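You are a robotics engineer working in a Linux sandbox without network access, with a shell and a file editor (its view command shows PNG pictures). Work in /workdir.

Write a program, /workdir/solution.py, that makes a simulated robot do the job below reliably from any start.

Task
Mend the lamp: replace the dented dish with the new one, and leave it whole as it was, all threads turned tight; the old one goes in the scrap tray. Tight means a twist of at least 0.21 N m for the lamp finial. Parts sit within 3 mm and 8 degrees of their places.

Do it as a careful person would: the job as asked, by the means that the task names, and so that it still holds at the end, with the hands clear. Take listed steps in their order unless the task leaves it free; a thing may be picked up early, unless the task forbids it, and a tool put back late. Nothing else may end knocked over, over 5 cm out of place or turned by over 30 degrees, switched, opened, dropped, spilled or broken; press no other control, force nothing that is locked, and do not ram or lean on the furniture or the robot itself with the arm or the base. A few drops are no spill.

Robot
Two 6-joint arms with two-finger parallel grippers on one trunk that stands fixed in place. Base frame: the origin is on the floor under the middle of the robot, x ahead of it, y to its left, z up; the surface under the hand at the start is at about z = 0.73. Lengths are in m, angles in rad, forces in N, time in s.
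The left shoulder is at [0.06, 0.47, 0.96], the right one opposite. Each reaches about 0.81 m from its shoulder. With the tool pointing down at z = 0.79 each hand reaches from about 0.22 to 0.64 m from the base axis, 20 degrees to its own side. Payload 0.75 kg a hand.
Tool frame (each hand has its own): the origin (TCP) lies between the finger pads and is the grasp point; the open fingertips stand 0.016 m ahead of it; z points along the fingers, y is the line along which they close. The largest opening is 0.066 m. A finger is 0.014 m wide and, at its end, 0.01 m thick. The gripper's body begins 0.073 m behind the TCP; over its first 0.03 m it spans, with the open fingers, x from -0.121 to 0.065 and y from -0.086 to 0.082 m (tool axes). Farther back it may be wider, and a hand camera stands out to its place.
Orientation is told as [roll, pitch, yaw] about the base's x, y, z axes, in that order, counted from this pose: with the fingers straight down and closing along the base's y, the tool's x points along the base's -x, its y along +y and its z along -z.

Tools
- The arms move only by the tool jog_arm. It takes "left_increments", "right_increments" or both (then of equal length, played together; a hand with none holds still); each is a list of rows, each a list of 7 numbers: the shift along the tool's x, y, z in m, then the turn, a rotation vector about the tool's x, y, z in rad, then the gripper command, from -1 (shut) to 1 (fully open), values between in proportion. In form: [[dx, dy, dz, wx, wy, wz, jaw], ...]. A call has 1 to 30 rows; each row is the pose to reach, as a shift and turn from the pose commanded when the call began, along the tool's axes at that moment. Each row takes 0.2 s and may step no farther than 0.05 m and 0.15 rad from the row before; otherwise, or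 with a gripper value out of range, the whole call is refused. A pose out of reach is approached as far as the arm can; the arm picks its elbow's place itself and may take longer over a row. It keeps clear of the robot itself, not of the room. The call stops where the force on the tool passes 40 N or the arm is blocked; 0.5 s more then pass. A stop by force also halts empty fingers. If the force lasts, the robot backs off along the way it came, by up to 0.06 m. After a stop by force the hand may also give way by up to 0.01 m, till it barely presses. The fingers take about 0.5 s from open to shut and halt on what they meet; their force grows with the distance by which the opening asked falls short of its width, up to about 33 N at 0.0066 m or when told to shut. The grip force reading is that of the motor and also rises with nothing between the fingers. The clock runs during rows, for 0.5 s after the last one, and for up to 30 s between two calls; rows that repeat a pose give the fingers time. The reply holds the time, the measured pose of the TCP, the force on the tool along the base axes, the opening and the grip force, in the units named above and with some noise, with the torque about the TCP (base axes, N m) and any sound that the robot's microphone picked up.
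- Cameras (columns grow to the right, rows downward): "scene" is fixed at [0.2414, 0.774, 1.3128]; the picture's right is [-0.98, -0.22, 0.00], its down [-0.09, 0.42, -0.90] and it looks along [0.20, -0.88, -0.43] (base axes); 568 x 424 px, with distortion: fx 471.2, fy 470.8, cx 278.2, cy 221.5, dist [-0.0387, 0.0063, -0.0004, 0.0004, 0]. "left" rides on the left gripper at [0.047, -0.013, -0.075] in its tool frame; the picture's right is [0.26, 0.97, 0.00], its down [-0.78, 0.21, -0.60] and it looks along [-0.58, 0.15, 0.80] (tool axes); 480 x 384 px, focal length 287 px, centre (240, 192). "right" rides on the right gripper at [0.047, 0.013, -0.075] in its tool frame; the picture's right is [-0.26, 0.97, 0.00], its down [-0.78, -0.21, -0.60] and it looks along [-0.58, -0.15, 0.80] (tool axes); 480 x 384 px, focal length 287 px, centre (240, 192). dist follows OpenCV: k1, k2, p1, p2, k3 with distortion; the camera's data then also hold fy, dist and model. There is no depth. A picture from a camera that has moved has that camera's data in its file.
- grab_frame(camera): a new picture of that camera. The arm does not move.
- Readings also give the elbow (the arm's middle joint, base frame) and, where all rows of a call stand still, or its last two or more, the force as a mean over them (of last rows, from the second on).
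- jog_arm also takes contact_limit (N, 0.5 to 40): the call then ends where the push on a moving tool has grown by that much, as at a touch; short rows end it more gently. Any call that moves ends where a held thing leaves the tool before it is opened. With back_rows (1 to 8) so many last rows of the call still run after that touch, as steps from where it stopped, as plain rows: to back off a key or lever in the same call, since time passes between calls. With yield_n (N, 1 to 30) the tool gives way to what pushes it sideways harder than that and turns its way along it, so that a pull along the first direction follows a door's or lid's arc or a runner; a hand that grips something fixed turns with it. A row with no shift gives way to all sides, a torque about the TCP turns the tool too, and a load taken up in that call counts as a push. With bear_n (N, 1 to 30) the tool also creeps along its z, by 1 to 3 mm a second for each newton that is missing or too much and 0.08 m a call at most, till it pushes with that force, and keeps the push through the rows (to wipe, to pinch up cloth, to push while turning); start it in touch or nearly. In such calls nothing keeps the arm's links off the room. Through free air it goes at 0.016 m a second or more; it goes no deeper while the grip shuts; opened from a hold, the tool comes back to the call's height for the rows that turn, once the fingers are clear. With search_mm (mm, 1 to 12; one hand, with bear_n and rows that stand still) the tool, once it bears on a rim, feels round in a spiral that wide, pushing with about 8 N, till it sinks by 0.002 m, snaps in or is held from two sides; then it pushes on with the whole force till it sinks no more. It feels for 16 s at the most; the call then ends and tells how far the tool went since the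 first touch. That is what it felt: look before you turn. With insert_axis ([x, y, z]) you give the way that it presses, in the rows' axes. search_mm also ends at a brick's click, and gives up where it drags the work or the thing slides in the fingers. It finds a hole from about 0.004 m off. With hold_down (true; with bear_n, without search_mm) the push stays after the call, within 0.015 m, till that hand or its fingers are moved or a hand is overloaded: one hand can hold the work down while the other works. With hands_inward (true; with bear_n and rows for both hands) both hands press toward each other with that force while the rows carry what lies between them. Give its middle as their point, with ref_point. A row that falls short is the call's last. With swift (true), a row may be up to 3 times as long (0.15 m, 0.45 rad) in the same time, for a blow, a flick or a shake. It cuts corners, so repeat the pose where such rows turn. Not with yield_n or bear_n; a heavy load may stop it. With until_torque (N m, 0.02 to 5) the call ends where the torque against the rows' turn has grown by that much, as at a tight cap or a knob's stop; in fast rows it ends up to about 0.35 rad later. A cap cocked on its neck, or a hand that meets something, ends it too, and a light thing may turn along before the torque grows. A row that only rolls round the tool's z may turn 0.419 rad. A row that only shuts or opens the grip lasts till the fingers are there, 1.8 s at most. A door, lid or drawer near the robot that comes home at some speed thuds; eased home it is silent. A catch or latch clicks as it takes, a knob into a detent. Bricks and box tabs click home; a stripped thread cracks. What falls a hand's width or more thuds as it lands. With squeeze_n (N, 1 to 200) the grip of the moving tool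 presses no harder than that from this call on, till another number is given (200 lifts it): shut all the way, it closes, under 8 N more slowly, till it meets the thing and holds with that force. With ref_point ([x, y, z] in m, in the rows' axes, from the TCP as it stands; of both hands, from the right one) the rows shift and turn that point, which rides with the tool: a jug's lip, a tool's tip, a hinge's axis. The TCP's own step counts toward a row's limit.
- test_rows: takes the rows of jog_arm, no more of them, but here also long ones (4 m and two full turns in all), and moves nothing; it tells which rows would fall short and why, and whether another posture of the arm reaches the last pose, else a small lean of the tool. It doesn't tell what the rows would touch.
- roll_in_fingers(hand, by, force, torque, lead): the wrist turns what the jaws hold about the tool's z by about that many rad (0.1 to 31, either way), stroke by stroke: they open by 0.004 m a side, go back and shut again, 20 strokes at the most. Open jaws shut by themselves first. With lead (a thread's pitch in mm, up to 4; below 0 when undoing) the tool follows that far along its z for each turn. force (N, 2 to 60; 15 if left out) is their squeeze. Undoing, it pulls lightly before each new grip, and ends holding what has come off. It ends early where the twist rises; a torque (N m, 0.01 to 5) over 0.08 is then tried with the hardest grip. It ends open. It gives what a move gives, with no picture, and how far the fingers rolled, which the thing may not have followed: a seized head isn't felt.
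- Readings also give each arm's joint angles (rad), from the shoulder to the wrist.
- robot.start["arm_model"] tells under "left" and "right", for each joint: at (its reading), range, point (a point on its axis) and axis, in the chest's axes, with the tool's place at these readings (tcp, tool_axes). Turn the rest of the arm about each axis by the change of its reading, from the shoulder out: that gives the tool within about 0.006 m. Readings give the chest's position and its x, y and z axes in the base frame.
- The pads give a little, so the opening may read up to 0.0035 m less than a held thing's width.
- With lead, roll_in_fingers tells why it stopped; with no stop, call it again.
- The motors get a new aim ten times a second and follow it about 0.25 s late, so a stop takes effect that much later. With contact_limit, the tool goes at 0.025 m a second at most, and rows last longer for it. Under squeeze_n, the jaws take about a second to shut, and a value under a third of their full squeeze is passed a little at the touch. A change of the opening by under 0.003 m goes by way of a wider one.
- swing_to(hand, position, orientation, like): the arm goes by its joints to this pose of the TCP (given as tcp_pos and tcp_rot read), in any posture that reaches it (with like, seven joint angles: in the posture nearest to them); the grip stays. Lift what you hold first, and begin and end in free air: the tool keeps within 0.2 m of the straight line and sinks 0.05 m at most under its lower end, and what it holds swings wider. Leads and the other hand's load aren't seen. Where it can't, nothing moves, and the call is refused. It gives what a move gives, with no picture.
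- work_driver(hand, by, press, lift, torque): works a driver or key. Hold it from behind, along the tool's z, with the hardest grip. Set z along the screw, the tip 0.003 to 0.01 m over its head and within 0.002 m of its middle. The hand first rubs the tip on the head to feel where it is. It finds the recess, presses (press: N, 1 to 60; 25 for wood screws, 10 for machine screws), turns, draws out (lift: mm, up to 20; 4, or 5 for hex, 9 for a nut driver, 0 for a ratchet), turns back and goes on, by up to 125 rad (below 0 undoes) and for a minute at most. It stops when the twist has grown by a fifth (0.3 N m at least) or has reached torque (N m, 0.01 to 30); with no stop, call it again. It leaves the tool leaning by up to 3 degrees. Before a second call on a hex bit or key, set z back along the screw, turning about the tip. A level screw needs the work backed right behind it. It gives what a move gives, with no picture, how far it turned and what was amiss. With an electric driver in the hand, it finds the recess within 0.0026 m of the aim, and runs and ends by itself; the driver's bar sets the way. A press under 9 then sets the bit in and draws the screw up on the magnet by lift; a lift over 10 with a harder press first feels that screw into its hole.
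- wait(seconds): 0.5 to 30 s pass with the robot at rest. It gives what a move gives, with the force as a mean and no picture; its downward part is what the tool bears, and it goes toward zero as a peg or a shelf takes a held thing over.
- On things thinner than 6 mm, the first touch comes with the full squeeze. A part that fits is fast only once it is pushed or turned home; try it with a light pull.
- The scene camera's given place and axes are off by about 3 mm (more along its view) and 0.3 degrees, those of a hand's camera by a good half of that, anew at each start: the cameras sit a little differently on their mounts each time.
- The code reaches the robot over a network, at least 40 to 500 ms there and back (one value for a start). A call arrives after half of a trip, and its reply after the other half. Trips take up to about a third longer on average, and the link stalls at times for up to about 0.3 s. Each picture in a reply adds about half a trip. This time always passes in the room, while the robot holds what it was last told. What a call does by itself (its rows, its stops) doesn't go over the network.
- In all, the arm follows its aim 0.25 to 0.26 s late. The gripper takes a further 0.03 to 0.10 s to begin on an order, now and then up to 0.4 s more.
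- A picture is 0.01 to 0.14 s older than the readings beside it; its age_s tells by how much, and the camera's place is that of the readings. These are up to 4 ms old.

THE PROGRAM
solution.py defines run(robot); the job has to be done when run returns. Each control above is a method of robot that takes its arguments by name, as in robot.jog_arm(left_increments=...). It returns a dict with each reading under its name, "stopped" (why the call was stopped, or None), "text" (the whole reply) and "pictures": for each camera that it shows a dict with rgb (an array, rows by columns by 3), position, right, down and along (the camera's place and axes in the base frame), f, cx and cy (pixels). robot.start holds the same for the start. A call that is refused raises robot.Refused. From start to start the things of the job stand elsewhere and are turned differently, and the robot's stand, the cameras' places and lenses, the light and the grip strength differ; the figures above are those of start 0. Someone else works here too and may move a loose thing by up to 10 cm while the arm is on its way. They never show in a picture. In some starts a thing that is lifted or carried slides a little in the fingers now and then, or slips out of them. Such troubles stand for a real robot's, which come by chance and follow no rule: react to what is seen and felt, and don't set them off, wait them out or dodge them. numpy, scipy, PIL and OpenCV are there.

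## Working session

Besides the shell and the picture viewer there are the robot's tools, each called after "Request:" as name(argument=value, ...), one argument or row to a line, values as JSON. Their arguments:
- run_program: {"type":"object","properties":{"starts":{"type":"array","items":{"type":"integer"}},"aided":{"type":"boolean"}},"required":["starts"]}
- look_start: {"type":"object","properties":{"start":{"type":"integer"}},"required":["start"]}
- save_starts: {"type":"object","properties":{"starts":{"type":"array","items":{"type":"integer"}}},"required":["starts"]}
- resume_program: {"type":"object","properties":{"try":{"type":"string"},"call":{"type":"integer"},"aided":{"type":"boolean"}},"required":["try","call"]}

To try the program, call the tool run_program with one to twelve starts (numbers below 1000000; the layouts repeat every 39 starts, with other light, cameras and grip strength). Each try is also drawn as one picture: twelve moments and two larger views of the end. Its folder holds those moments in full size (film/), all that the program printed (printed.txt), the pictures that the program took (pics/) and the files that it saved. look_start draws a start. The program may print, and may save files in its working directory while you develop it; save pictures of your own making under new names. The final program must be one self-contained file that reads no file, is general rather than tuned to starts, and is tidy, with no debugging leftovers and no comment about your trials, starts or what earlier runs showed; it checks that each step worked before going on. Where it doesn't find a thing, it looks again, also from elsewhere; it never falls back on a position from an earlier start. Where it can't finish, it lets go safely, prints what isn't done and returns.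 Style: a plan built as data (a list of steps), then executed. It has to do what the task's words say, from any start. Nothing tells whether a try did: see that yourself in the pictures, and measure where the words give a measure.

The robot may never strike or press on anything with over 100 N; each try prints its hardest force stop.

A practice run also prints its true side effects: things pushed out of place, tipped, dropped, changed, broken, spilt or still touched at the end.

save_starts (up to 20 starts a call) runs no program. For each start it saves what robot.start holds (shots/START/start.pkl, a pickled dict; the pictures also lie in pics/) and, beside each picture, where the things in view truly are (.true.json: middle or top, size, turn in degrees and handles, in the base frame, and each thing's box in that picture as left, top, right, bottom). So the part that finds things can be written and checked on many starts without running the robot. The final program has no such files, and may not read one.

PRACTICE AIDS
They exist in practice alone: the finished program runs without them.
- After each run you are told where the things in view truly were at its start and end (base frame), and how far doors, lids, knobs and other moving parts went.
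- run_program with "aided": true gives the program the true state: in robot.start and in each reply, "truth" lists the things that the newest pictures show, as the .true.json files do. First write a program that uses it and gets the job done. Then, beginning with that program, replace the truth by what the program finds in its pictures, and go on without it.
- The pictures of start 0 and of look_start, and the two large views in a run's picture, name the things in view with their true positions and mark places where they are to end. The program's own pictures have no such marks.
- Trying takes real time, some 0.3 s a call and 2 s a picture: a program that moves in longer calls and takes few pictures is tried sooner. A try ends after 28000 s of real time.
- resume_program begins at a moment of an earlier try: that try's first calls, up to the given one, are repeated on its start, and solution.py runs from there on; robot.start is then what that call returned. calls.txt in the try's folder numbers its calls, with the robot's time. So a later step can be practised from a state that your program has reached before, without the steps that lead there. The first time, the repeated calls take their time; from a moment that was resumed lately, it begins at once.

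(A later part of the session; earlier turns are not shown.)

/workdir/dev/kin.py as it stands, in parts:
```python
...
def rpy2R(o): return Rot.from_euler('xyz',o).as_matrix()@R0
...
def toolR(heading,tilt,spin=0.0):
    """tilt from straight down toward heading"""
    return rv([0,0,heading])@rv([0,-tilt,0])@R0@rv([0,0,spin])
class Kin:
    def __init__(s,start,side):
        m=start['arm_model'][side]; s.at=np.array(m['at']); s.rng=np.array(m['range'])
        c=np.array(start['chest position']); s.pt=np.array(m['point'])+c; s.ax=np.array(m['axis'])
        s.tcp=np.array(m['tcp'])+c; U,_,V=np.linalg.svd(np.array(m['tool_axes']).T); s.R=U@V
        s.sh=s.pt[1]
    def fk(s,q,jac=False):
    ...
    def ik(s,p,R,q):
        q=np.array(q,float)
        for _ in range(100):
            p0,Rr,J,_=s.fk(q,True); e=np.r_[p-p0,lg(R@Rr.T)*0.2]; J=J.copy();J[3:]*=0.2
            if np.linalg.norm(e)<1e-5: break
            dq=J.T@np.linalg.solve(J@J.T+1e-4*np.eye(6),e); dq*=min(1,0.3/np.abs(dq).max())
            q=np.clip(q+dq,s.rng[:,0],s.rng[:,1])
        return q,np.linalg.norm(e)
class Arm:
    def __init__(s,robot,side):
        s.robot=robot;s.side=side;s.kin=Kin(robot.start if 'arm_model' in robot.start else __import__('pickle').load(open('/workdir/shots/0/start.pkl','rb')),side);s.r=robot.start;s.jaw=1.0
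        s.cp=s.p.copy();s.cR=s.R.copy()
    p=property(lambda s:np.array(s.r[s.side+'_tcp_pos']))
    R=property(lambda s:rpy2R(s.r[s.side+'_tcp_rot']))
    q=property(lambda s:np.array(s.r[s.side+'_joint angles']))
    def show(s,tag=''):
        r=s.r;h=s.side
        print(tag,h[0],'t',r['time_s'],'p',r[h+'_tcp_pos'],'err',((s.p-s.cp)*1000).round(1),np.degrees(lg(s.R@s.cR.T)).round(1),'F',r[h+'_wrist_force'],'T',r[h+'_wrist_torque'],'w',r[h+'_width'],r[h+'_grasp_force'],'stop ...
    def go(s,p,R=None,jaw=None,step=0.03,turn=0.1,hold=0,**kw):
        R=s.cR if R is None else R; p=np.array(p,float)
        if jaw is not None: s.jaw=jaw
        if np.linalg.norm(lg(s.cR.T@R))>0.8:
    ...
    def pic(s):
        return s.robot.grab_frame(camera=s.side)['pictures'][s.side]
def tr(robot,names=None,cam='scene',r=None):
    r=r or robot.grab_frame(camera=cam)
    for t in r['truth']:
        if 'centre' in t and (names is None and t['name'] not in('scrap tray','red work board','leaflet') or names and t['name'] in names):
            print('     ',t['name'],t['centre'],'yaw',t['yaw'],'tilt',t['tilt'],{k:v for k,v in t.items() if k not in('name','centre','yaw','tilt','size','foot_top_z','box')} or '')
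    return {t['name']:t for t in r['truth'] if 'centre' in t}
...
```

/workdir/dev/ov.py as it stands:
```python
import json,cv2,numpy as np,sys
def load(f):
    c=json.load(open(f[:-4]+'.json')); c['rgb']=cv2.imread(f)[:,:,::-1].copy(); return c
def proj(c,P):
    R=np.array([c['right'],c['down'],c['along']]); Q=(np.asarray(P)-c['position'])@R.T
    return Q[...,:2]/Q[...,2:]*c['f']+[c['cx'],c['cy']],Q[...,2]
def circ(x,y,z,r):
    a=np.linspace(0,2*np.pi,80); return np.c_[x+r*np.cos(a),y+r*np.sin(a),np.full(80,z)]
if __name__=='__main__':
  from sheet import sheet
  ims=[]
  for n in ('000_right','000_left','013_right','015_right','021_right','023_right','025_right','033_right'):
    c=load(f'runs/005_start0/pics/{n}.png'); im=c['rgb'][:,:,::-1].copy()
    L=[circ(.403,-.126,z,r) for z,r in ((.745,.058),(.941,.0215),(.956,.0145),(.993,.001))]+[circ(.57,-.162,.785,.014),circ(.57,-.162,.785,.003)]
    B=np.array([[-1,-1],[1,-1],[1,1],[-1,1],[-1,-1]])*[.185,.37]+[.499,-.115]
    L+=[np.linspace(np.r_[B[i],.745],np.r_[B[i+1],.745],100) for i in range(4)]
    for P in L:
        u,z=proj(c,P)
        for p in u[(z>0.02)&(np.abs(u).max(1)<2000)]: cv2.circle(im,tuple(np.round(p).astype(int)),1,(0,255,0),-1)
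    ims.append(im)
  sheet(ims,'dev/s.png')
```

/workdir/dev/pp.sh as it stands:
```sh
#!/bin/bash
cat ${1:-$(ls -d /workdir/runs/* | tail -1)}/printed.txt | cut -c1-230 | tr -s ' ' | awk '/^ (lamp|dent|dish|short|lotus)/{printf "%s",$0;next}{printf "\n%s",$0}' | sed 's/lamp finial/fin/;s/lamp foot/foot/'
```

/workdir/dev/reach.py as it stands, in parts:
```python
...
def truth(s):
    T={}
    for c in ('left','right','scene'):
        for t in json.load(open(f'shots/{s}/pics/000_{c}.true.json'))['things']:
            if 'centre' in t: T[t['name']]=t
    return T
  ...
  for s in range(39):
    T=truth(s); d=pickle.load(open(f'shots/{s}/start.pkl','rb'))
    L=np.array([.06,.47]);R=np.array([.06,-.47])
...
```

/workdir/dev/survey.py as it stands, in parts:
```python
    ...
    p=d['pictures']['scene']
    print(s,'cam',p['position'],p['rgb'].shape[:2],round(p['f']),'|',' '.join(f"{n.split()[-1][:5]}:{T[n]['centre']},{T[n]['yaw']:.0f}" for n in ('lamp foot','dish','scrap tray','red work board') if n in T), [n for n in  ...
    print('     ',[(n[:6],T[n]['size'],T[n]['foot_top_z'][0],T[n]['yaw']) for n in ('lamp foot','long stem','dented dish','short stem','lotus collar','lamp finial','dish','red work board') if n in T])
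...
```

View /workdir/dev/s.png

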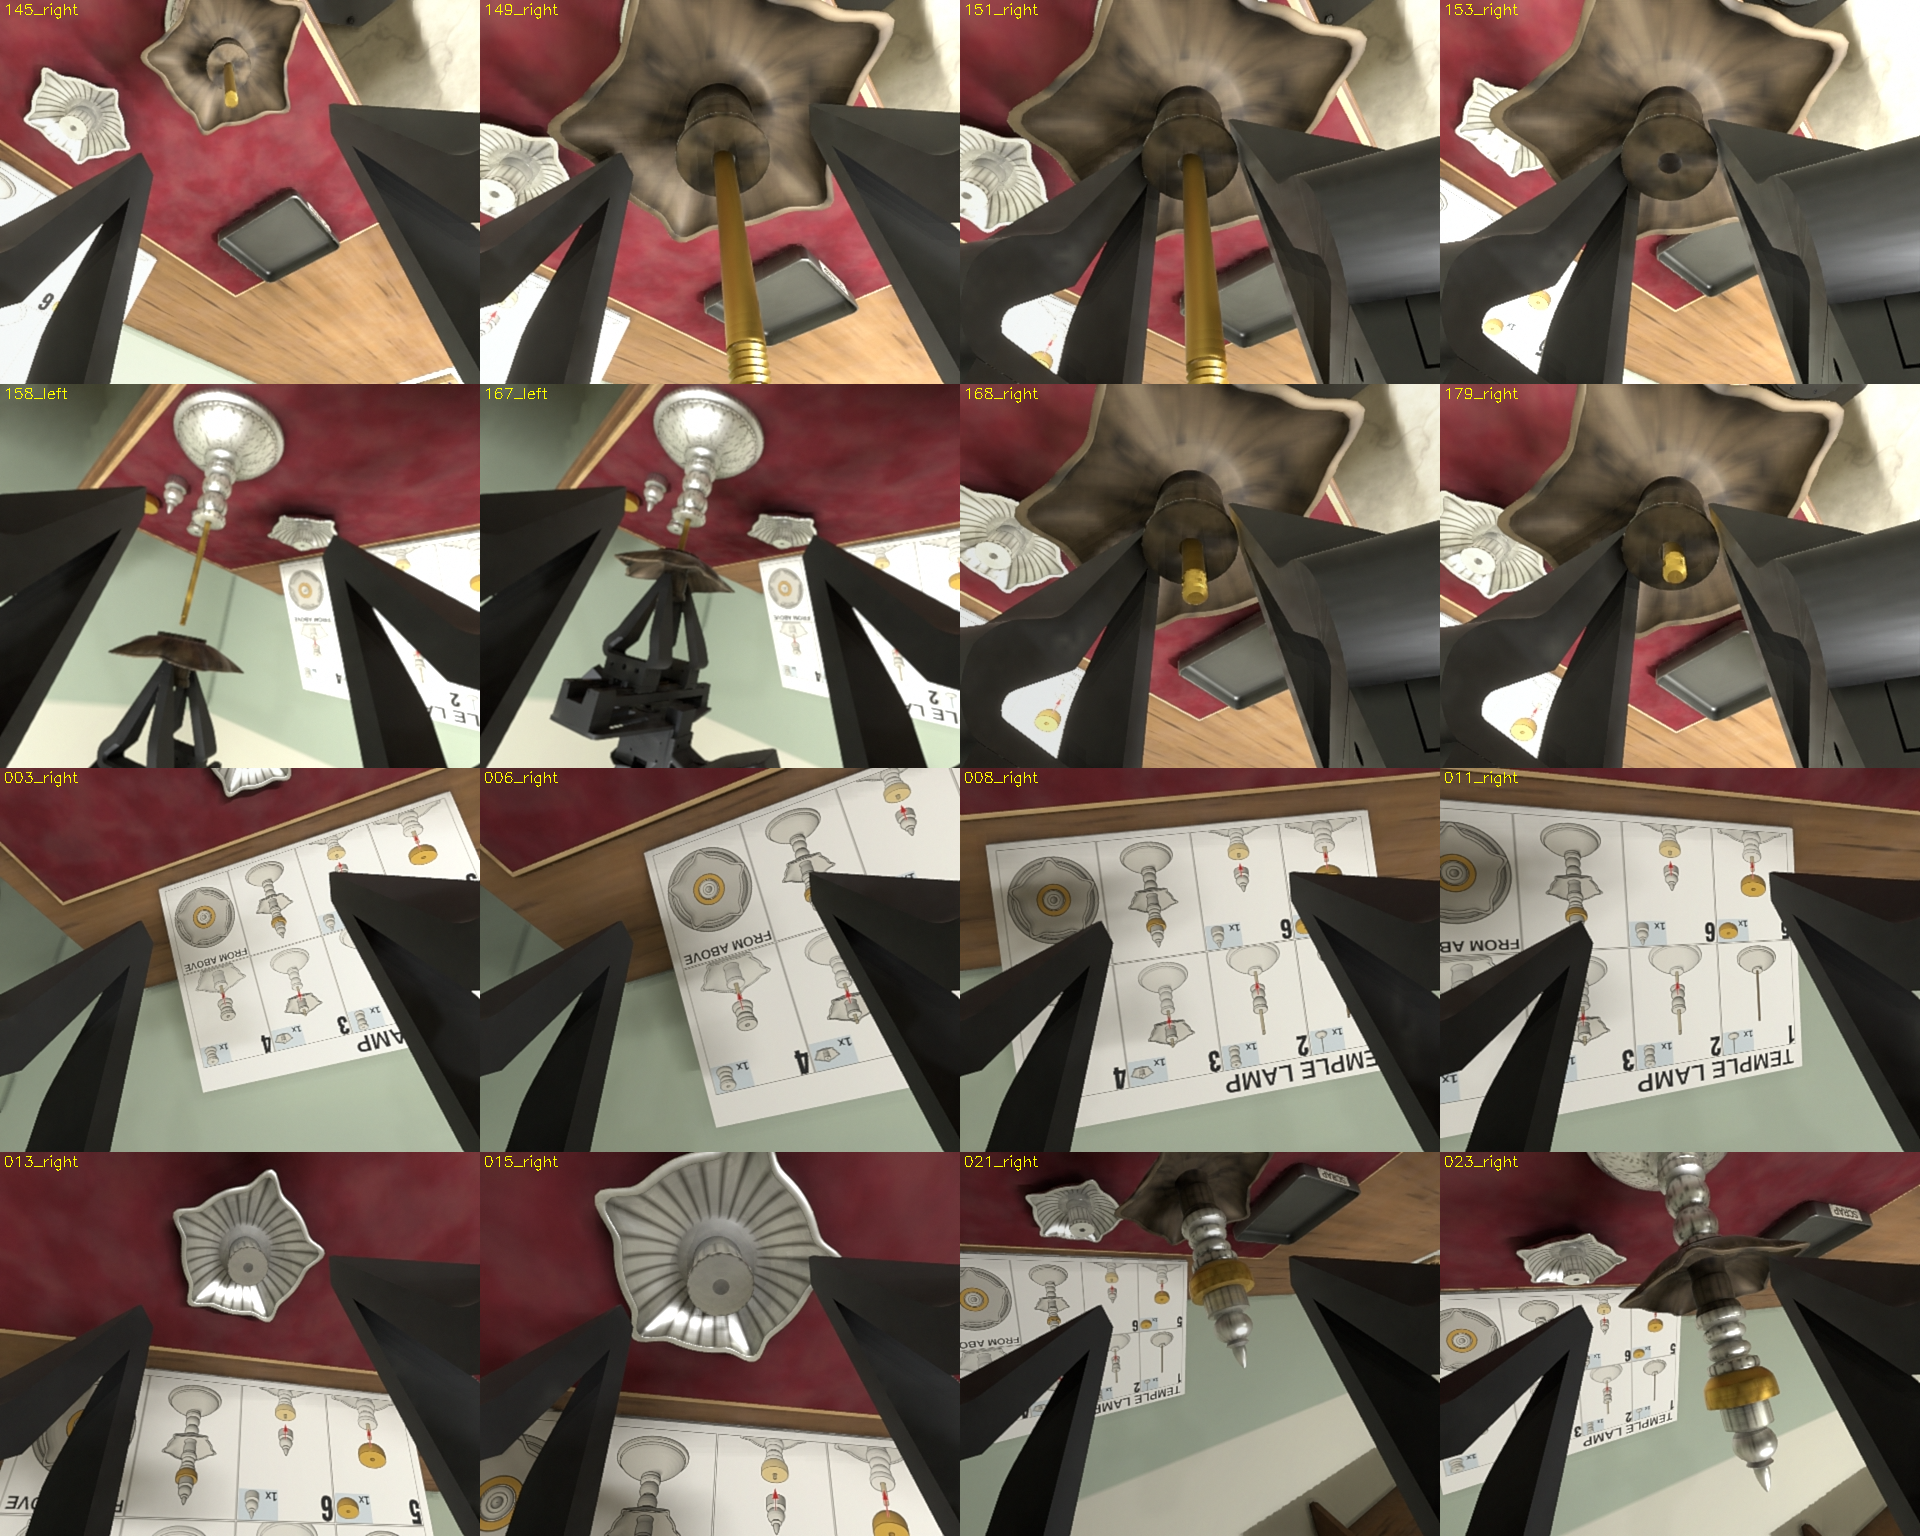

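```bash
cd /workdir; cat > dev/lay.py <<'E'
import sys; sys.path.insert(0,'dev')
from kin import *; from reach import truth
import pickle,cv2
np.set_printoptions(precision=4,suppress=True,linewidth=200)
ims=[]
for s in range(39):
    d=pickle.load(open(f'shots/{s}/start.pkl','rb'))
    if s%6==0:
      for h in('left','right'):
        c=d['pictures'][h];R=rpy2R(d[h+'_tcp_rot']);p=np.array(d[h+'_tcp_pos'])
        print(s,h[0],R.T@(c['position']-p),R.T@c['along'],c['f'],c['cx'],c['rgb'].shape,'dist' in c,d['chest position'],np.array(d['arm_model'][h]['point'][1]))
    T=truth(s);im=np.full((200,300,3),255,np.uint8)
    px=lambda x,y:(int(150-y*250),int(210-x*250+0))
    for y,col in((.47,(255,0,0)),(-.47,(0,150,0))): cv2.circle(im,px(.06,y),int(.585*250),col,1)
    for n,t in T.items():
        x,y=t['centre'][:2]
        if n in('red work board','scrap tray','leaflet'):
            a=np.radians(t['yaw']);Rz=np.array([[np.cos(a),-np.sin(a)],[np.sin(a),np.cos(a)]])
            B=(np.array([[-1,-1],[1,-1],[1,1],[-1,1]])*np.array(t['size'][:2])/2)@Rz.T+[x,y]
            cv2.polylines(im,[np.array([px(*b) for b in B])],True,(0,0,200) if 'red' in n else (0,0,0),1)
        elif n=='lamp foot': cv2.circle(im,px(x,y),14,(0,180,255),-1)
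        elif n=='dish': cv2.circle(im,px(x,y),13,(150,150,150),-1)
    cv2.putText(im,str(s),(3,14),0,.5,(0,0,0),1);im[-1]=0;im[:,-1]=0;ims.append(im)
    if s==0: print(T['leaflet'],T['scrap tray'],T['dented dish'],T['dish'])
while len(ims)%6: ims.append(ims[0]*0)
cv2.imwrite('dev/s.png',np.vstack([np.hstack(ims[i:i+6]) for i in range(0,len(ims),6)]))
E
python dev/lay.py
```

```text
0 l [ 0.0476 -0.0129 -0.0757] [-0.5766  0.1536  0.8025] 287.0 240.0 (384, 480, 3) False [0.0, -0.0, 0.96] [0.06 0.47 0.  ]
0 r [ 0.0468  0.0125 -0.0756] [-0.5759 -0.1531  0.803 ] 287.0 240.0 (384, 480, 3) False [0.0, -0.0, 0.96] [ 0.06 -0.47  0.  ]Traceback (most recent call last):
  File "/workdir/dev/lay.py", line 24, in <module>
    if s==0: print(T['leaflet'],T['scrap tray'],T['dented dish'],T['dish'])
                   ~^^^^^^^^^^^
KeyError: 'leaflet'
```

View /workdir/dev/s.png

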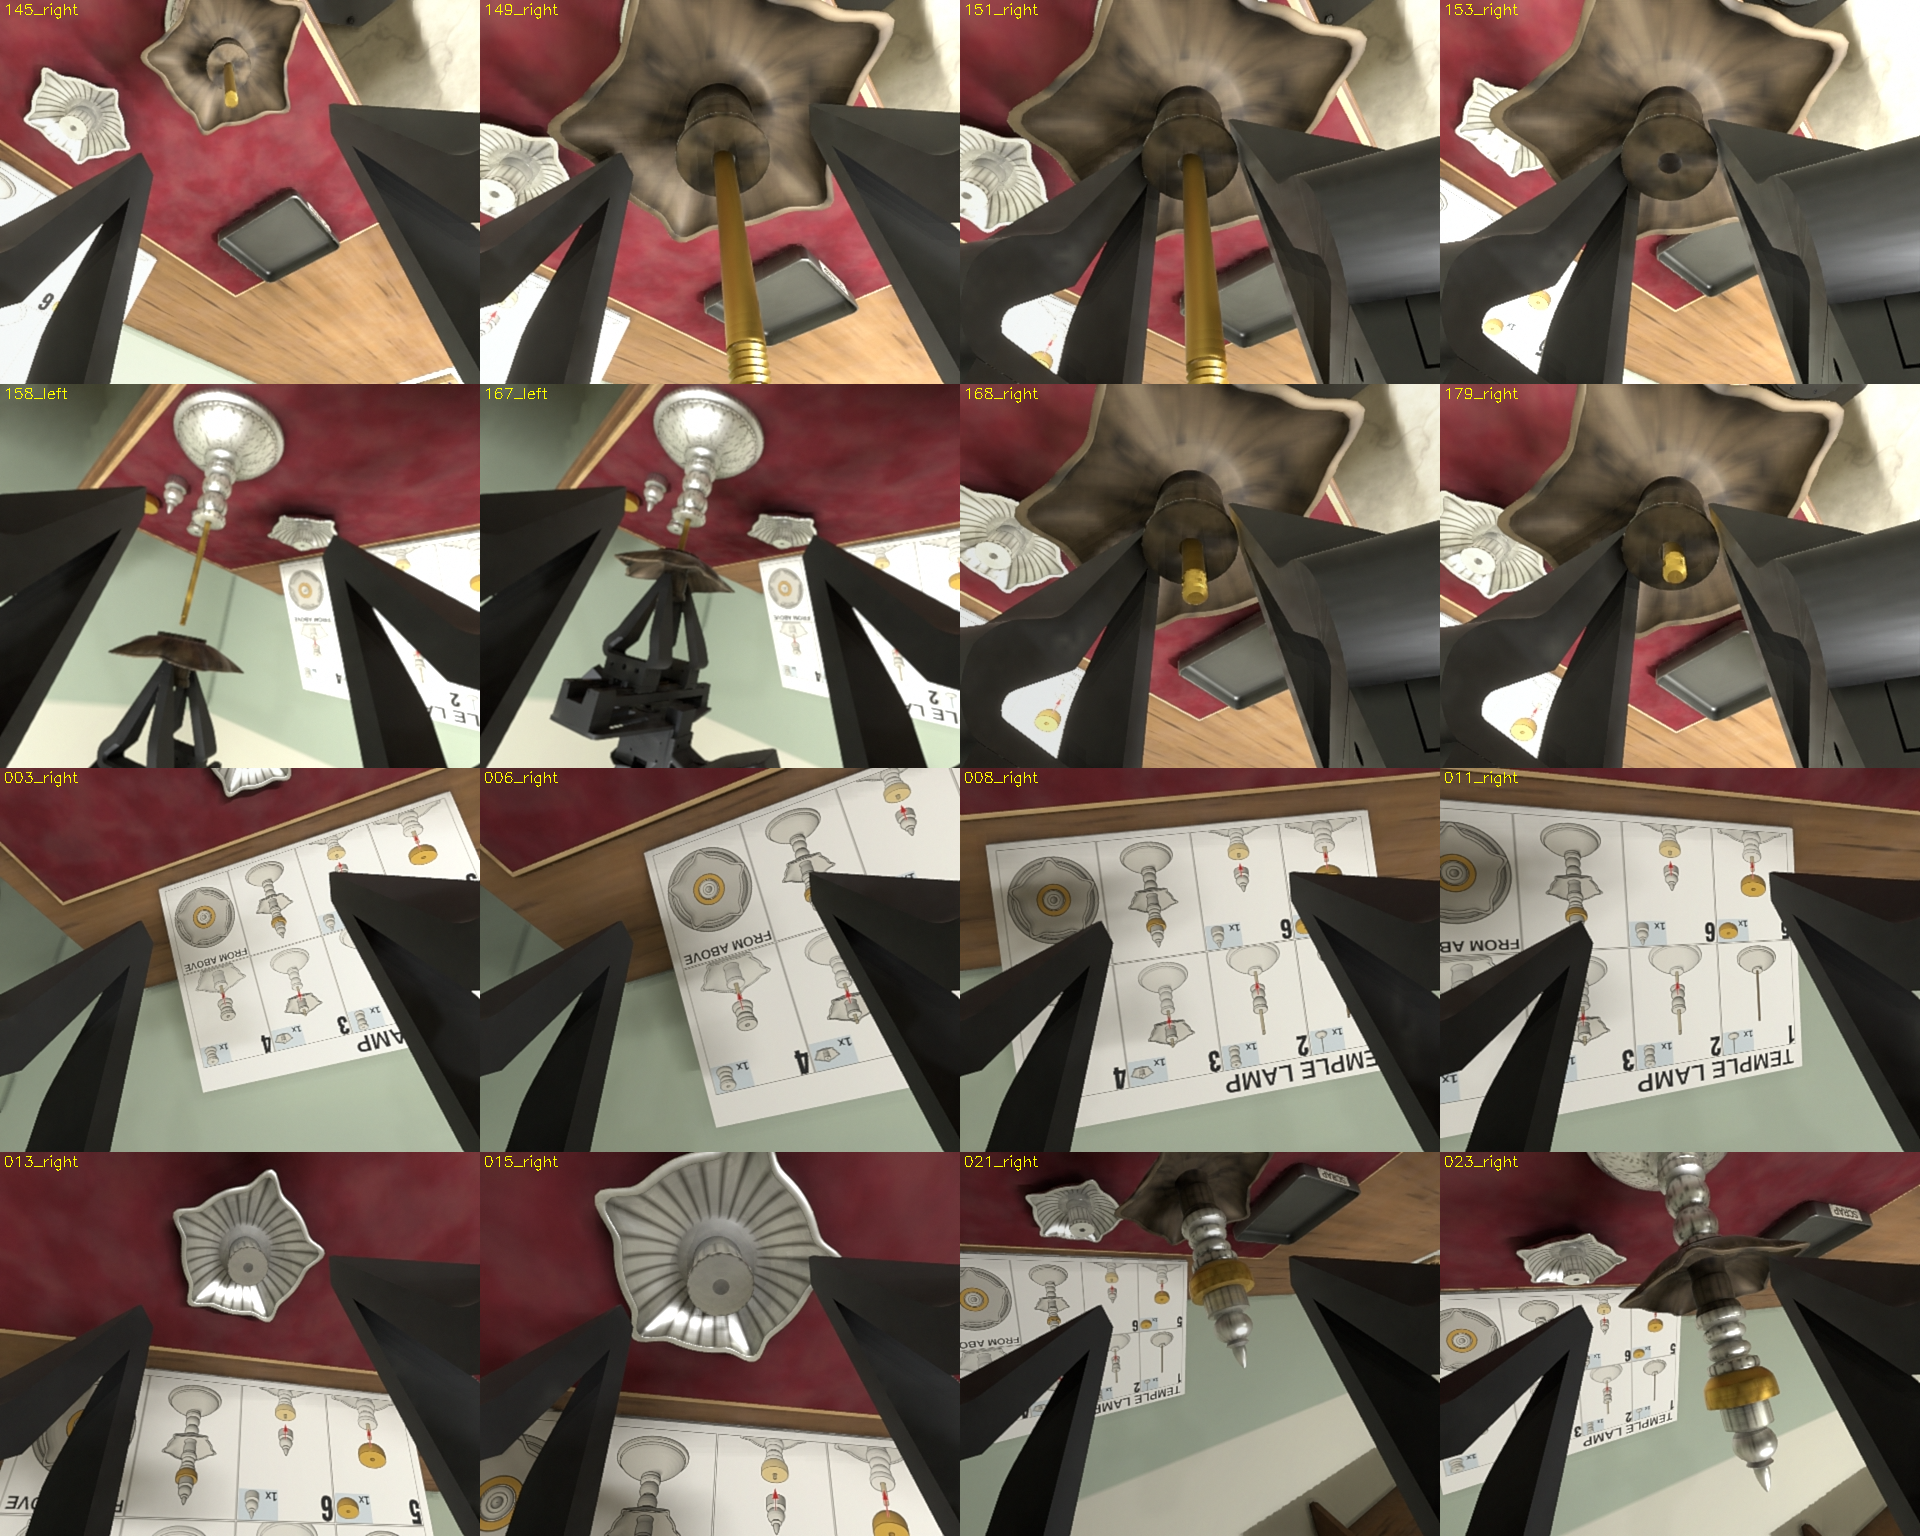

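```bash
cd /workdir; sed -i "s/print(T\['leaflet'\],/print(/" dev/lay.py; sed -i "s/    if s==0: print/    if 'leaflet' in T and s<9: print(T['leaflet'],T['red work board'])\n    if s==0: print/" dev/lay.py; python dev/lay.py
```

```text
0 l [ 0.0476 -0.0129 -0.0757] [-0.5766  0.1536  0.8025] 287.0 240.0 (384, 480, 3) False [0.0, -0.0, 0.96] [0.06 0.47 0.  ]
0 r [ 0.0468  0.0125 -0.0756] [-0.5759 -0.1531  0.803 ] 287.0 240.0 (384, 480, 3) False [0.0, -0.0, 0.96] [ 0.06 -0.47  0.  ]
{'name': 'scrap tray', 'centre': [0.512, 0.16, 0.757], 'size': [0.15, 0.15, 0.024], 'yaw': -90.0, 'tilt': 0, 'foot_top_z': [0.745, 0.769], 'box': [144, 311, 253, 386]} {'name': 'dented dish', 'centre': [0.403, -0.126, 0.867], 'size': [0.104, 0.099, 0.04], 'yaw': -45.0, 'tilt': 0, 'foot_top_z': [0.847, 0.887], 'box': [266, 215, 316, 239]} {'name': 'dish', 'centre': [0.57, -0.162, 0.765], 'size': [0.104, 0.099, 0.04], 'yaw': -94.0, 'tilt': 0, 'foot_top_z': [0.745, 0.785], 'box': [202, 241, 250, 264]}
{'name': 'leaflet', 'centre': [0.707, -0.17, 0.863], 'size': [0.42, 0.193, 0.265], 'yaw': -88.0, 'tilt': 0, 'foot_top_z': [0.73, 0.995], 'box': [69, 140, 252, 304]} {'name': 'red work board', 'centre': [0.395, -0.19, 0.737], 'size': [0.74, 0.37, 0.015], 'yaw': -89.0, 'tilt': 0, 'foot_top_z': [0.73, 0.745], 'box': [57, 222, 402, 418]}
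6 l [ 0.047  -0.0127 -0.076 ] [-0.5764  0.1529  0.8029] 287.0 240.0 (384, 480, 3) False [-0.0001, 0.0, 0.9599] [0.06 0.47 0.  ]
6 r [ 0.0468  0.0132 -0.0755] [-0.5769 -0.1535  0.8022] 287.0 240.0 (384, 480, 3) False [-0.0001, 0.0, 0.9599] [ 0.06 -0.47  0.  ]
12 l [ 0.0473 -0.012  -0.076 ] [-0.578   0.1517  0.8018] 287.0 240.0 (384, 480, 3) False [-0.0, 0.0, 0.9601] [0.06 0.47 0.  ]
12 r [ 0.0471  0.0117 -0.0758] [-0.5776 -0.1532  0.8018] 287.0 240.0 (384, 480, 3) False [-0.0, 0.0, 0.9601] [ 0.06 -0.47  0.  ]
18 l [ 0.0474 -0.0121 -0.0761] [-0.5773  0.1526  0.8022] 287.0 240.0 (384, 480, 3) False [0.0, 0.0, 0.96] [0.06 0.47 0.  ]
18 r [ 0.0473  0.0116 -0.0759] [-0.5772 -0.1528  0.8022] 287.0 240.0 (384, 480, 3) False [0.0, 0.0, 0.96] [ 0.06 -0.47  0.  ]
24 l [ 0.0468 -0.0125 -0.0759] [-0.5782  0.1521  0.8016] 287.0 240.0 (384, 480, 3) False [-0.0001, 0.0001, 0.96] [0.06 0.47 0.  ]
24 r [ 0.0477  0.0132 -0.0759] [-0.5786 -0.1527  0.8012] 287.0 240.0 (384, 480, 3) False [-0.0001, 0.0001, 0.96] [ 0.06 -0.47  0.  ]
30 l [ 0.047  -0.0127 -0.0758] [-0.5771  0.1513  0.8025] 287.0 240.0 (384, 480, 3) False [-0.0001, 0.0, 0.96] [0.06 0.47 0.  ]
30 r [ 0.047   0.0132 -0.0757] [-0.577  -0.1541  0.802 ] 287.0 240.0 (384, 480, 3) False [-0.0001, 0.0, 0.96] [ 0.06 -0.47  0.  ]
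36 l [ 0.0476 -0.0123 -0.076 ] [-0.5757  0.1541  0.803 ] 287.0 240.0 (384, 480, 3) False [0.0, 0.0001, 0.9601] [0.06 0.47 0.  ]
36 r [ 0.0465  0.0118 -0.0757] [-0.5762 -0.1515  0.8033] 287.0 240.0 (384, 480, 3) False [0.0, 0.0001, 0.9601] [ 0.06 -0.47  0.  ]
```

View /workdir/dev/s.png

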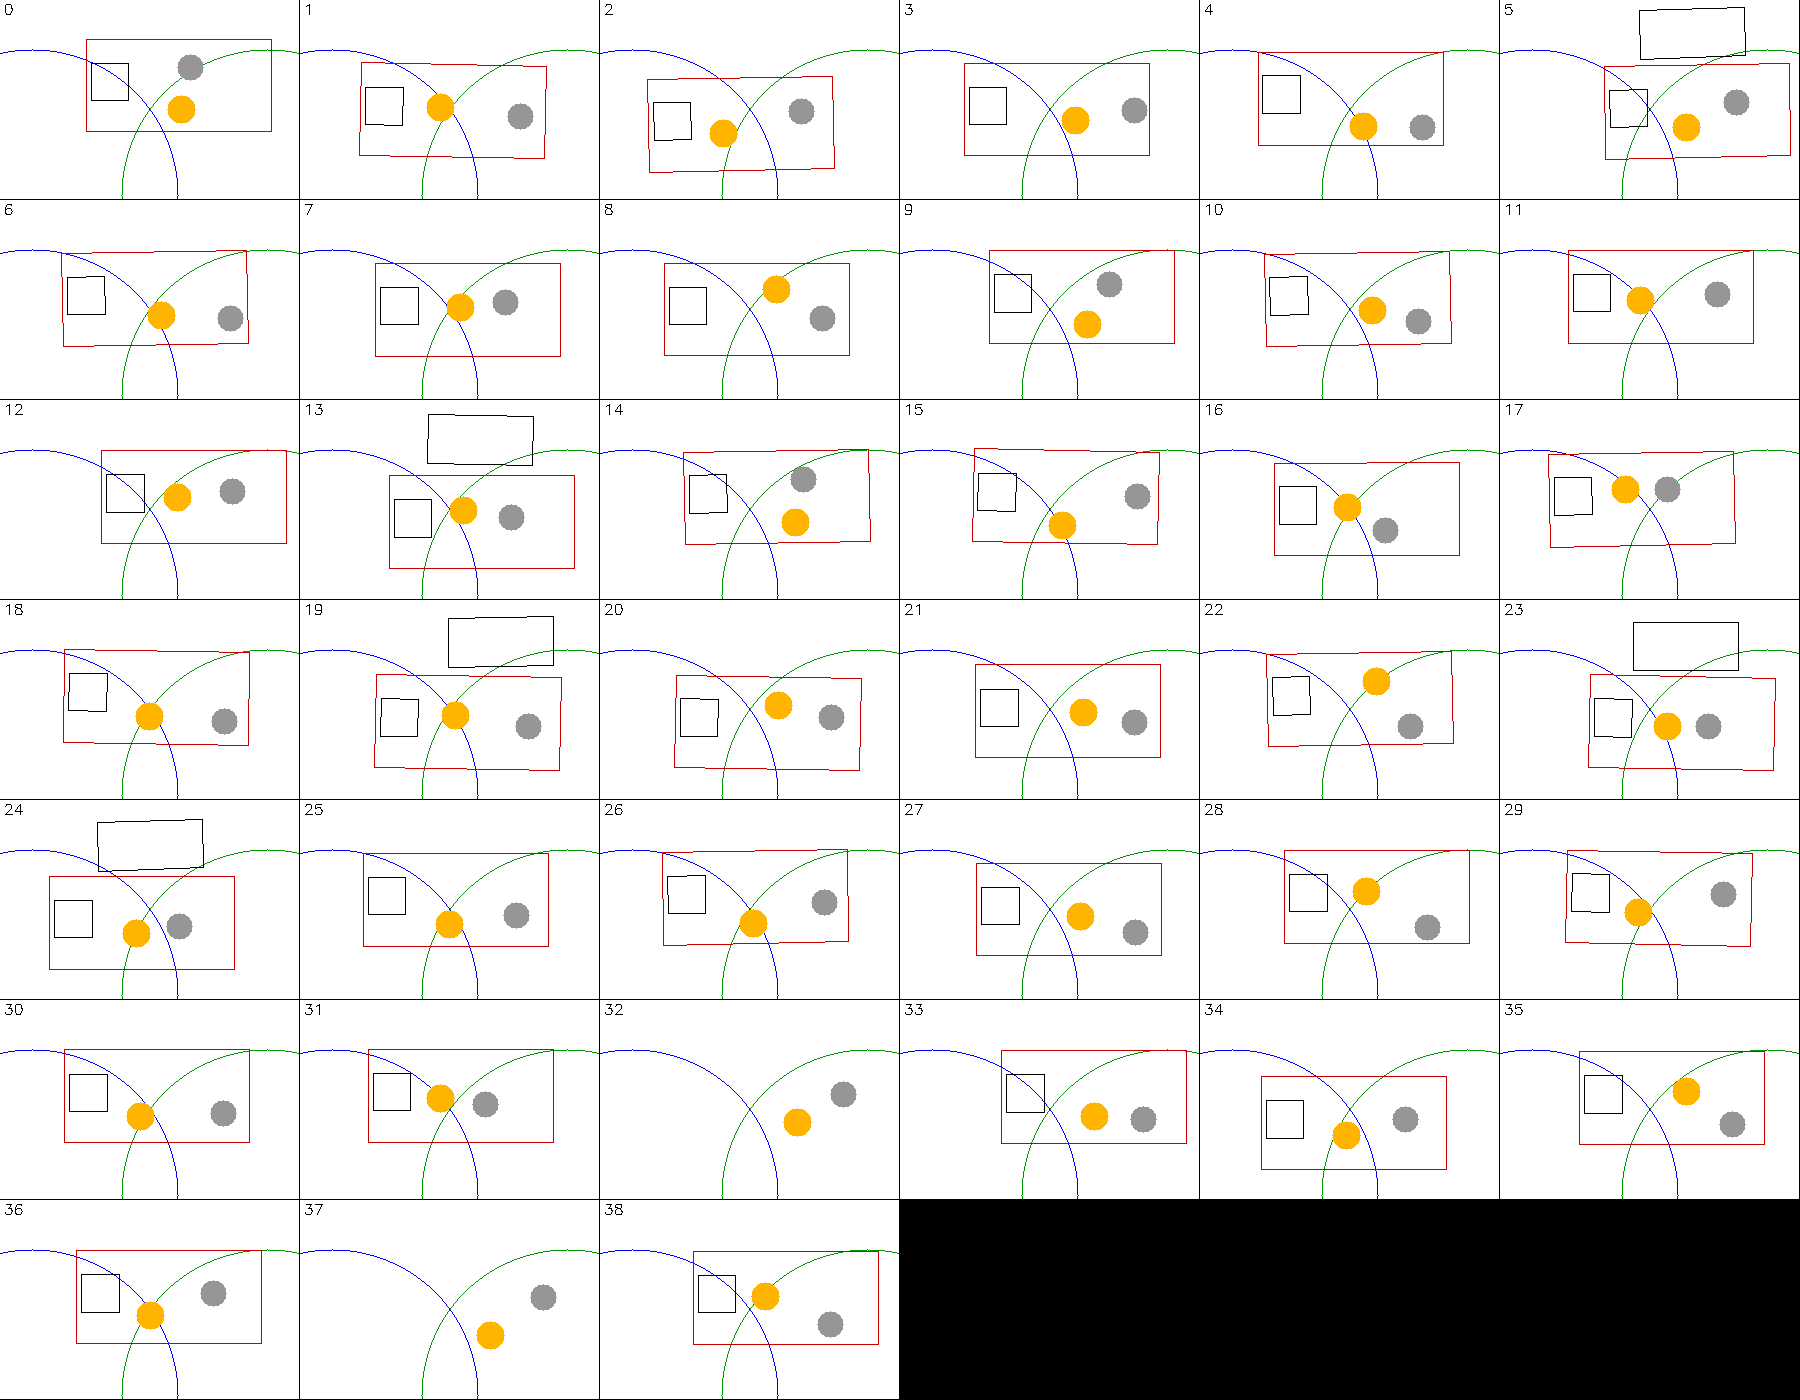

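```bash
cd /workdir; cat > solution.py <<'E'
import sys; sys.path.insert(0,'/workdir/dev')
from kin import *
import time,pickle
def run(robot):
    log=[]
    for side,p,R in(('right',[.50,-.40,1.0],toolR(0.16,0)),('left',[.66,.40,1.0],toolR(-0.11,0.8))):
        a=Arm(robot,side); a.go(p,R)
        q0,_=a.kin.ik(a.cp,a.cR,a.q)
        def to(q,tag):
            p,R=a.kin.fk(q); a.go(p,R); qm,_=a.kin.ik(a.p,a.R,a.q)
            log.append((side,tag,q.copy(),qm,a.q,a.r[side+'_wrist_force'],a.r[side+'_wrist_torque'],a.p,a.cp.copy()))
        for j in(0,1,3,4,5,6):
            for d in(.06,.05,.04,.03,.02,.01,0,-.02,-.06,-.05,-.04,-.03,-.02,-.01,0):
                q=q0.copy();q[j]+=d;to(q,j)
        a.r=robot.wait(seconds=5); log.append((side,'wait',q0,a.kin.ik(a.p,a.R,a.q)[0],a.q,0,0,a.p,a.cp.copy()))
    pickle.dump(log,open('log.pkl','wb'))
E
```

```text
(no output)
```

Request:
run_program(
  starts=[0,39],
)

```text
start 0: the program ran to its end; ended at 216 s after 184 calls; force stops 0; side effects: none; picture: runs/014_start0/film.png
truly, at the start (base frame, m): lamp foot middle [0.403, -0.126, 0.847], turned -45.0 degrees; long stem middle [0.403, -0.126, 0.818], turned -45.0 degrees; dish middle [0.57, -0.162, 0.765], turned -94.0 degrees; short stem middle [0.403, -0.126, 0.905], turned -45.0 degrees; lotus collar middle [0.403, -0.126, 0.932], turned -45.0 degrees; lamp finial middle [0.403, -0.126, 0.967], turned -45.0 degrees; dented dish middle [0.403, -0.126, 0.867], turned -45.0 degrees; scrap tray top [0.512, 0.16, 0.749], turned -90.0 degrees; red work board middle [0.499, -0.115, 0.737], turned -90.0 degrees; scrap tray middle [0.512, 0.16, 0.757], turned -90.0 degrees
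truly, at the end (base frame, m): lamp foot middle [0.403, -0.126, 0.847], turned -45.0 degrees; long stem middle [0.403, -0.126, 0.818], turned -45.0 degrees; dish middle [0.57, -0.162, 0.765], turned -94.0 degrees; short stem middle [0.403, -0.126, 0.905], turned -45.0 degrees; lotus collar middle [0.403, -0.126, 0.932], turned -45.0 degrees; dented dish middle [0.403, -0.126, 0.867], turned -45.0 degrees; scrap tray top [0.512, 0.16, 0.749], turned -90.0 degrees; scrap tray middle [0.512, 0.16, 0.757], turned -90.0 degrees; red work board middle [0.499, -0.115, 0.737], turned -90.0 degrees; leaflet middle [0.814, -0.133, 0.863], turned -90.0 degrees

start 39: the program ran to its end; ended at 158 s after 184 calls; force stops 0; side effects: none; picture: runs/014_start39/film.png
truly, at the start (base frame, m): lamp foot middle [0.403, -0.126, 0.847], turned -45.0 degrees; long stem middle [0.403, -0.126, 0.818], turned -45.0 degrees; dish middle [0.57, -0.162, 0.765], turned -94.0 degrees; short stem middle [0.403, -0.126, 0.905], turned -45.0 degrees; lotus collar middle [0.403, -0.126, 0.932], turned -45.0 degrees; lamp finial middle [0.403, -0.126, 0.967], turned -45.0 degrees; dented dish middle [0.403, -0.126, 0.867], turned -45.0 degrees; scrap tray top [0.512, 0.161, 0.749], turned -90.0 degrees; scrap tray middle [0.512, 0.161, 0.757], turned -90.0 degrees; red work board middle [0.499, -0.115, 0.737], turned -90.0 degrees
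truly, at the end (base frame, m): lamp foot middle [0.403, -0.126, 0.847], turned -45.0 degrees; long stem middle [0.403, -0.126, 0.818], turned -45.0 degrees; dish middle [0.57, -0.162, 0.765], turned -94.0 degrees; short stem middle [0.403, -0.126, 0.905], turned -45.0 degrees; lotus collar middle [0.403, -0.126, 0.932], turned -45.0 degrees; lamp finial middle [0.403, -0.126, 0.967], turned -45.0 degrees; dented dish middle [0.403, -0.126, 0.867], turned -45.0 degrees; scrap tray top [0.512, 0.161, 0.749], turned -90.0 degrees; scrap tray middle [0.512, 0.161, 0.757], turned -90.0 degrees; red work board middle [0.499, -0.115, 0.737], turned -90.0 degrees; leaflet middle [0.814, -0.133, 0.863], turned -90.0 degrees
```

```bash
cd /workdir; python - <<'E'
import pickle,numpy as np
np.set_printoptions(precision=1,suppress=True,linewidth=220)
for s in(0,39):
    L=pickle.load(open(f'runs/014_start{s}/log.pkl','rb'))
    for side in('right','left'):
        print(s,side,np.round([l for l in L if l[0]==side][-1][2],2).tolist())
        for j in(0,1,3,4,5,6):
            M=[l for l in L if l[0]==side and l[1]==j]
            print('  j',j,np.array([(l[3]-l[2])[j]*1000 for l in M]), 'others drift',np.ptp(np.array([(l[3]-l[2])*1000 for l in M]),axis=0)[[0,1,3,4,5,6]])
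        M=[l for l in L if l[0]==side][-2:];print('  wait',(M[1][3]-M[0][3])*1000,(M[1][4]-M[1][3])*1000)
E
```

```text
0 right [0.16, 0.31, 0.0, 1.36, -0.0, 1.48, -0.0]
  j 0 [ 0.2  3.4  1.4  2.7  0.9  1.   1.3 -0.9 -1.9 -5.4 -4.1 -3.1 -3.7 -3.6 -1.6] others drift [8.8 2.5 5.9 1.  3.4 6.3]
  j 1 [-3.6  6.8 15.8 26.  24.7 22.9 23.2 22.  22.1 11.7  0.9 -3.7 -2.8 -6.5 -4.3] others drift [ 1.8 32.5  5.6  4.3  4.4  6.9]
  j 3 [ -9.1  -0.5   2.6  -1.5  -1.9   4.8   4.8   1.2   2.6  -8.7  -6.4 -10.9 -14.4  -8.7  -5.9] others drift [ 1.2  8.4 19.2  2.3  8.4  1.7]
  j 4 [ 0.3  8.3 13.2  7.2  9.1 11.1 14.1 13.   7.7  4.8  1.8  0.9  0.9  1.9  2. ] others drift [ 1.   2.1  5.6 13.8  3.4  5.3]
  j 5 [-2.   8.   3.9 11.6  9.   6.  11.9 10.9  9.9 -0.3 -3.3  2.8 -2.  -3.5 -2.4] others drift [ 0.9  1.7  2.7  0.4 15.4  2.2]
  j 6 [-1.1  2.9  4.9  5.4 -1.   3.   3.   2.   2.1 -4.9 -5.9 -5.9 -8.9 -2.9 -6.5] others drift [ 0.6  0.7  1.7  1.3  1.  14.3]
  wait [-0.2 -0.4  0.   0.6 -0.  -0.2 -0.2] [-0.6  0.6  0.   0.3 -0.9  1.6  0.7]
0 left [0.12, 0.39, 0.0, 1.43, -0.01, 0.52, 0.01]
  j 0 [-1.5 -2.8 -3.4 -1.7 -3.2 -0.5 -2.6 -2.6 -3.5 -5.7 -4.  -2.1 -3.7 -4.3 -4.5] others drift [ 5.2  2.4  5.3 21.3 10.8 19.8]
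  j 1 [-2.9  9.  19.2 28.8 28.  29.3 30.8 30.4 31.6 20.1  9.5  0.  -2.8 -3.2  0.8] others drift [ 1.6 34.7  4.6 16.1 10.3 19. ]
  j 3 [-7.   5.7  8.6 14.9 12.3 13.1  9.   6.4 14.   4.4  1.3  4.1 -1.2 -3.6  1.6] others drift [ 1.6  3.8 21.8 22.6 11.4 23.8]
  j 4 [22.9 26.4 26.6 34.7 26.1 27.1 21.1 33.4 37.8 22.2 25.9 31.6 23.8 23.5 19.6] others drift [ 1.2  3.3  2.4 18.2  6.3 20. ]
  j 5 [-1.5 11.7  2.3 10.1 10.4  4.7  2.5  6.3  6.3 -6.5 -7.7 -3.7 -4.3 -3.7  4.2] others drift [ 1.6  1.8  2.3 19.4 19.5 22.7]
  j 6 [-12.3 -12.3 -19.6  -9.9  -4.8  -6.7  -1.3  -5.6  -9.  -27.4 -10.5  -8.5  -9.  -19.  -16.9] others drift [ 1.8  2.3  4.2 16.7  7.4 26.1]
  wait [ 0.2  1.1  0.  -2.6 -0.3  3.6  0.4] [-0.3 -1.1  0.   2.  -0.8 -2.3 -0.4]
39 right [0.16, 0.31, 0.0, 1.36, -0.0, 1.48, -0.0]
  j 0 [-2.6 -1.5 -0.6  2.  -0.7 -6.2 -0.7 -3.2 -5.7 -7.4 -8.8 -5.7 -4.8 -4.9 -4.4] others drift [10.8  1.3  2.   3.1  5.5  8.3]
  j 1 [-6.8  6.8 17.1 25.7 22.2 20.2 28.3 26.5 27.6 17.3  7.3 -4.4 -1.7 -0.2 -2.3] others drift [ 4.5 35.1  8.8  4.  10.5  6.3]
  j 3 [ -7.5   3.2   6.    8.4   9.2   5.9   4.6   4.3   8.6  -1.9  -6.5 -15.9  -9.3  -7.6  -8.4] others drift [ 1.9  7.1 25.1  2.1  6.4  3.8]
  j 4 [ 6.3 11.3 14.3 17.2 16.2 18.1 18.1 16.  17.8 12.8  9.9  8.9  5.9  8.   5. ] others drift [ 3.   2.7  3.9 13.1  4.9  9.5]
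  j 5 [ -8.8   1.1   8.5   9.8   7.4   5.2   6.4   6.6   5.3  -4.5  -5.4  -7.8   3.1  -3.7 -11.8] others drift [ 1.6  1.9  4.6  5.3 21.6  2.5]
  j 6 [-7.2  3.9  2.8 -0.7  2.9 -1.1  4.  -0.1 -1.5 -5.5 -8.  -6.1 -4.  -8.6 -9.1] others drift [ 1.3  1.4  2.4  3.3  3.5 13.1]
  wait [-0.2  0.7  0.  -0.4  0.   1.6  3.9] [-0.4 -0.   0.  -0.4  0.   0.9 -0.7]
39 left [0.12, 0.39, 0.0, 1.43, -0.01, 0.52, 0.02]
  j 0 [-6.6 -2.4 -3.8 -3.2 -4.3 -3.7  1.7 -6.  -4.2 -7.5 -4.  -9.5 -7.8 -5.2 -9.7] others drift [11.4  5.9  8.5 23.1 10.8 26.8]
  j 1 [-0.1 10.2 20.8 30.4 30.5 32.5 30.6 24.7 23.9 13.5  2.9 -1.2  0.2 -3.3  1.1] others drift [ 2.  35.9  9.4 19.5 12.9 15.1]
  j 3 [-10.8  -5.4   4.3   4.2   5.4   8.    3.7   1.5   8.5   3.1  -5.8  -6.7  -6.9  -2.2  -4.9] others drift [ 2.7  4.2 19.3 15.7 14.4 16.1]
  j 4 [23.8 35.4 21.8 26.2 30.9 24.2 26.  27.1 32.3 22.  30.  27.3 25.2 24.1 33.1] others drift [ 1.4  1.4  9.4 13.6 12.7 11.6]
  j 5 [-2.6  4.2  2.5 10.2  0.8  4.4  8.1  9.5 10.  -2.5 -8.5 -7.6 -2.5  2.3 -3.1] others drift [ 1.8  1.9  4.6 23.7 18.8 23.8]
  j 6 [-24.3 -14.4 -10.5  -7.7 -14.5 -14.3  -7.9 -18.6 -20.2 -16.4 -17.8 -18.8 -19.9 -21.1 -16.8] others drift [ 1.2  1.5  4.1 12.6  8.  16.6]
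  wait [-0.   0.6  0.   0.1  0.  -0.7 -0.1] [ 0.3  0.5  0.  -0.8 -0.5  1.1 -1.2]
```

```bash
cd /workdir; cat > dev/rect.py <<'E'
import sys; sys.path.insert(0,'dev')
from ov import *
from scipy.spatial.transform import Rotation as Rot
def rect(f,xy,z0,z1,hw=.035,res=.0002,w=(0,0,0)):
    c=load(f);Rw=Rot.from_rotvec(w).as_matrix()
    for k in('right','down','along'): c[k]=Rw@np.array(c[k])
    d=np.array(xy)-np.array(c['position'][:2]);d/=np.linalg.norm(d);e=np.array([d[1],-d[0],0])
    u,z=np.meshgrid(np.arange(-hw,hw,res),np.arange(z1,z0,-res))
    P=np.r_[xy,0]+u[...,None]*e+z[...,None]*np.array([0,0,1.])
    uv,_=proj(c,P);uv=uv.astype('f4')
    return cv2.remap(c['rgb'][:,:,::-1].copy(),uv[...,0],uv[...,1],cv2.INTER_CUBIC),c
ims=[]
for n in('023','025','029','033'):
    im,c=rect(f'runs/005_start0/pics/{n}_right.png',(.403,-.126),.73,1.02,.06,.00025);print(n,c['position'],c['along']);ims.append(im)
cv2.imwrite('dev/s.png',np.hstack(ims))
E
python dev/rect.py
```

```text
023 [0.2705, -0.2409, 0.9228] [ 0.7992  0.5854 -0.1363]
025 [0.2711, -0.2398, 0.8531] [ 0.7968  0.5889 -0.1355]
029 [0.2943, -0.2173, 0.9645] [0.8072 0.5903 0.0038]
033 [0.3601, -0.1526, 1.0457] [ 0.5165  0.3013 -0.8015]
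```

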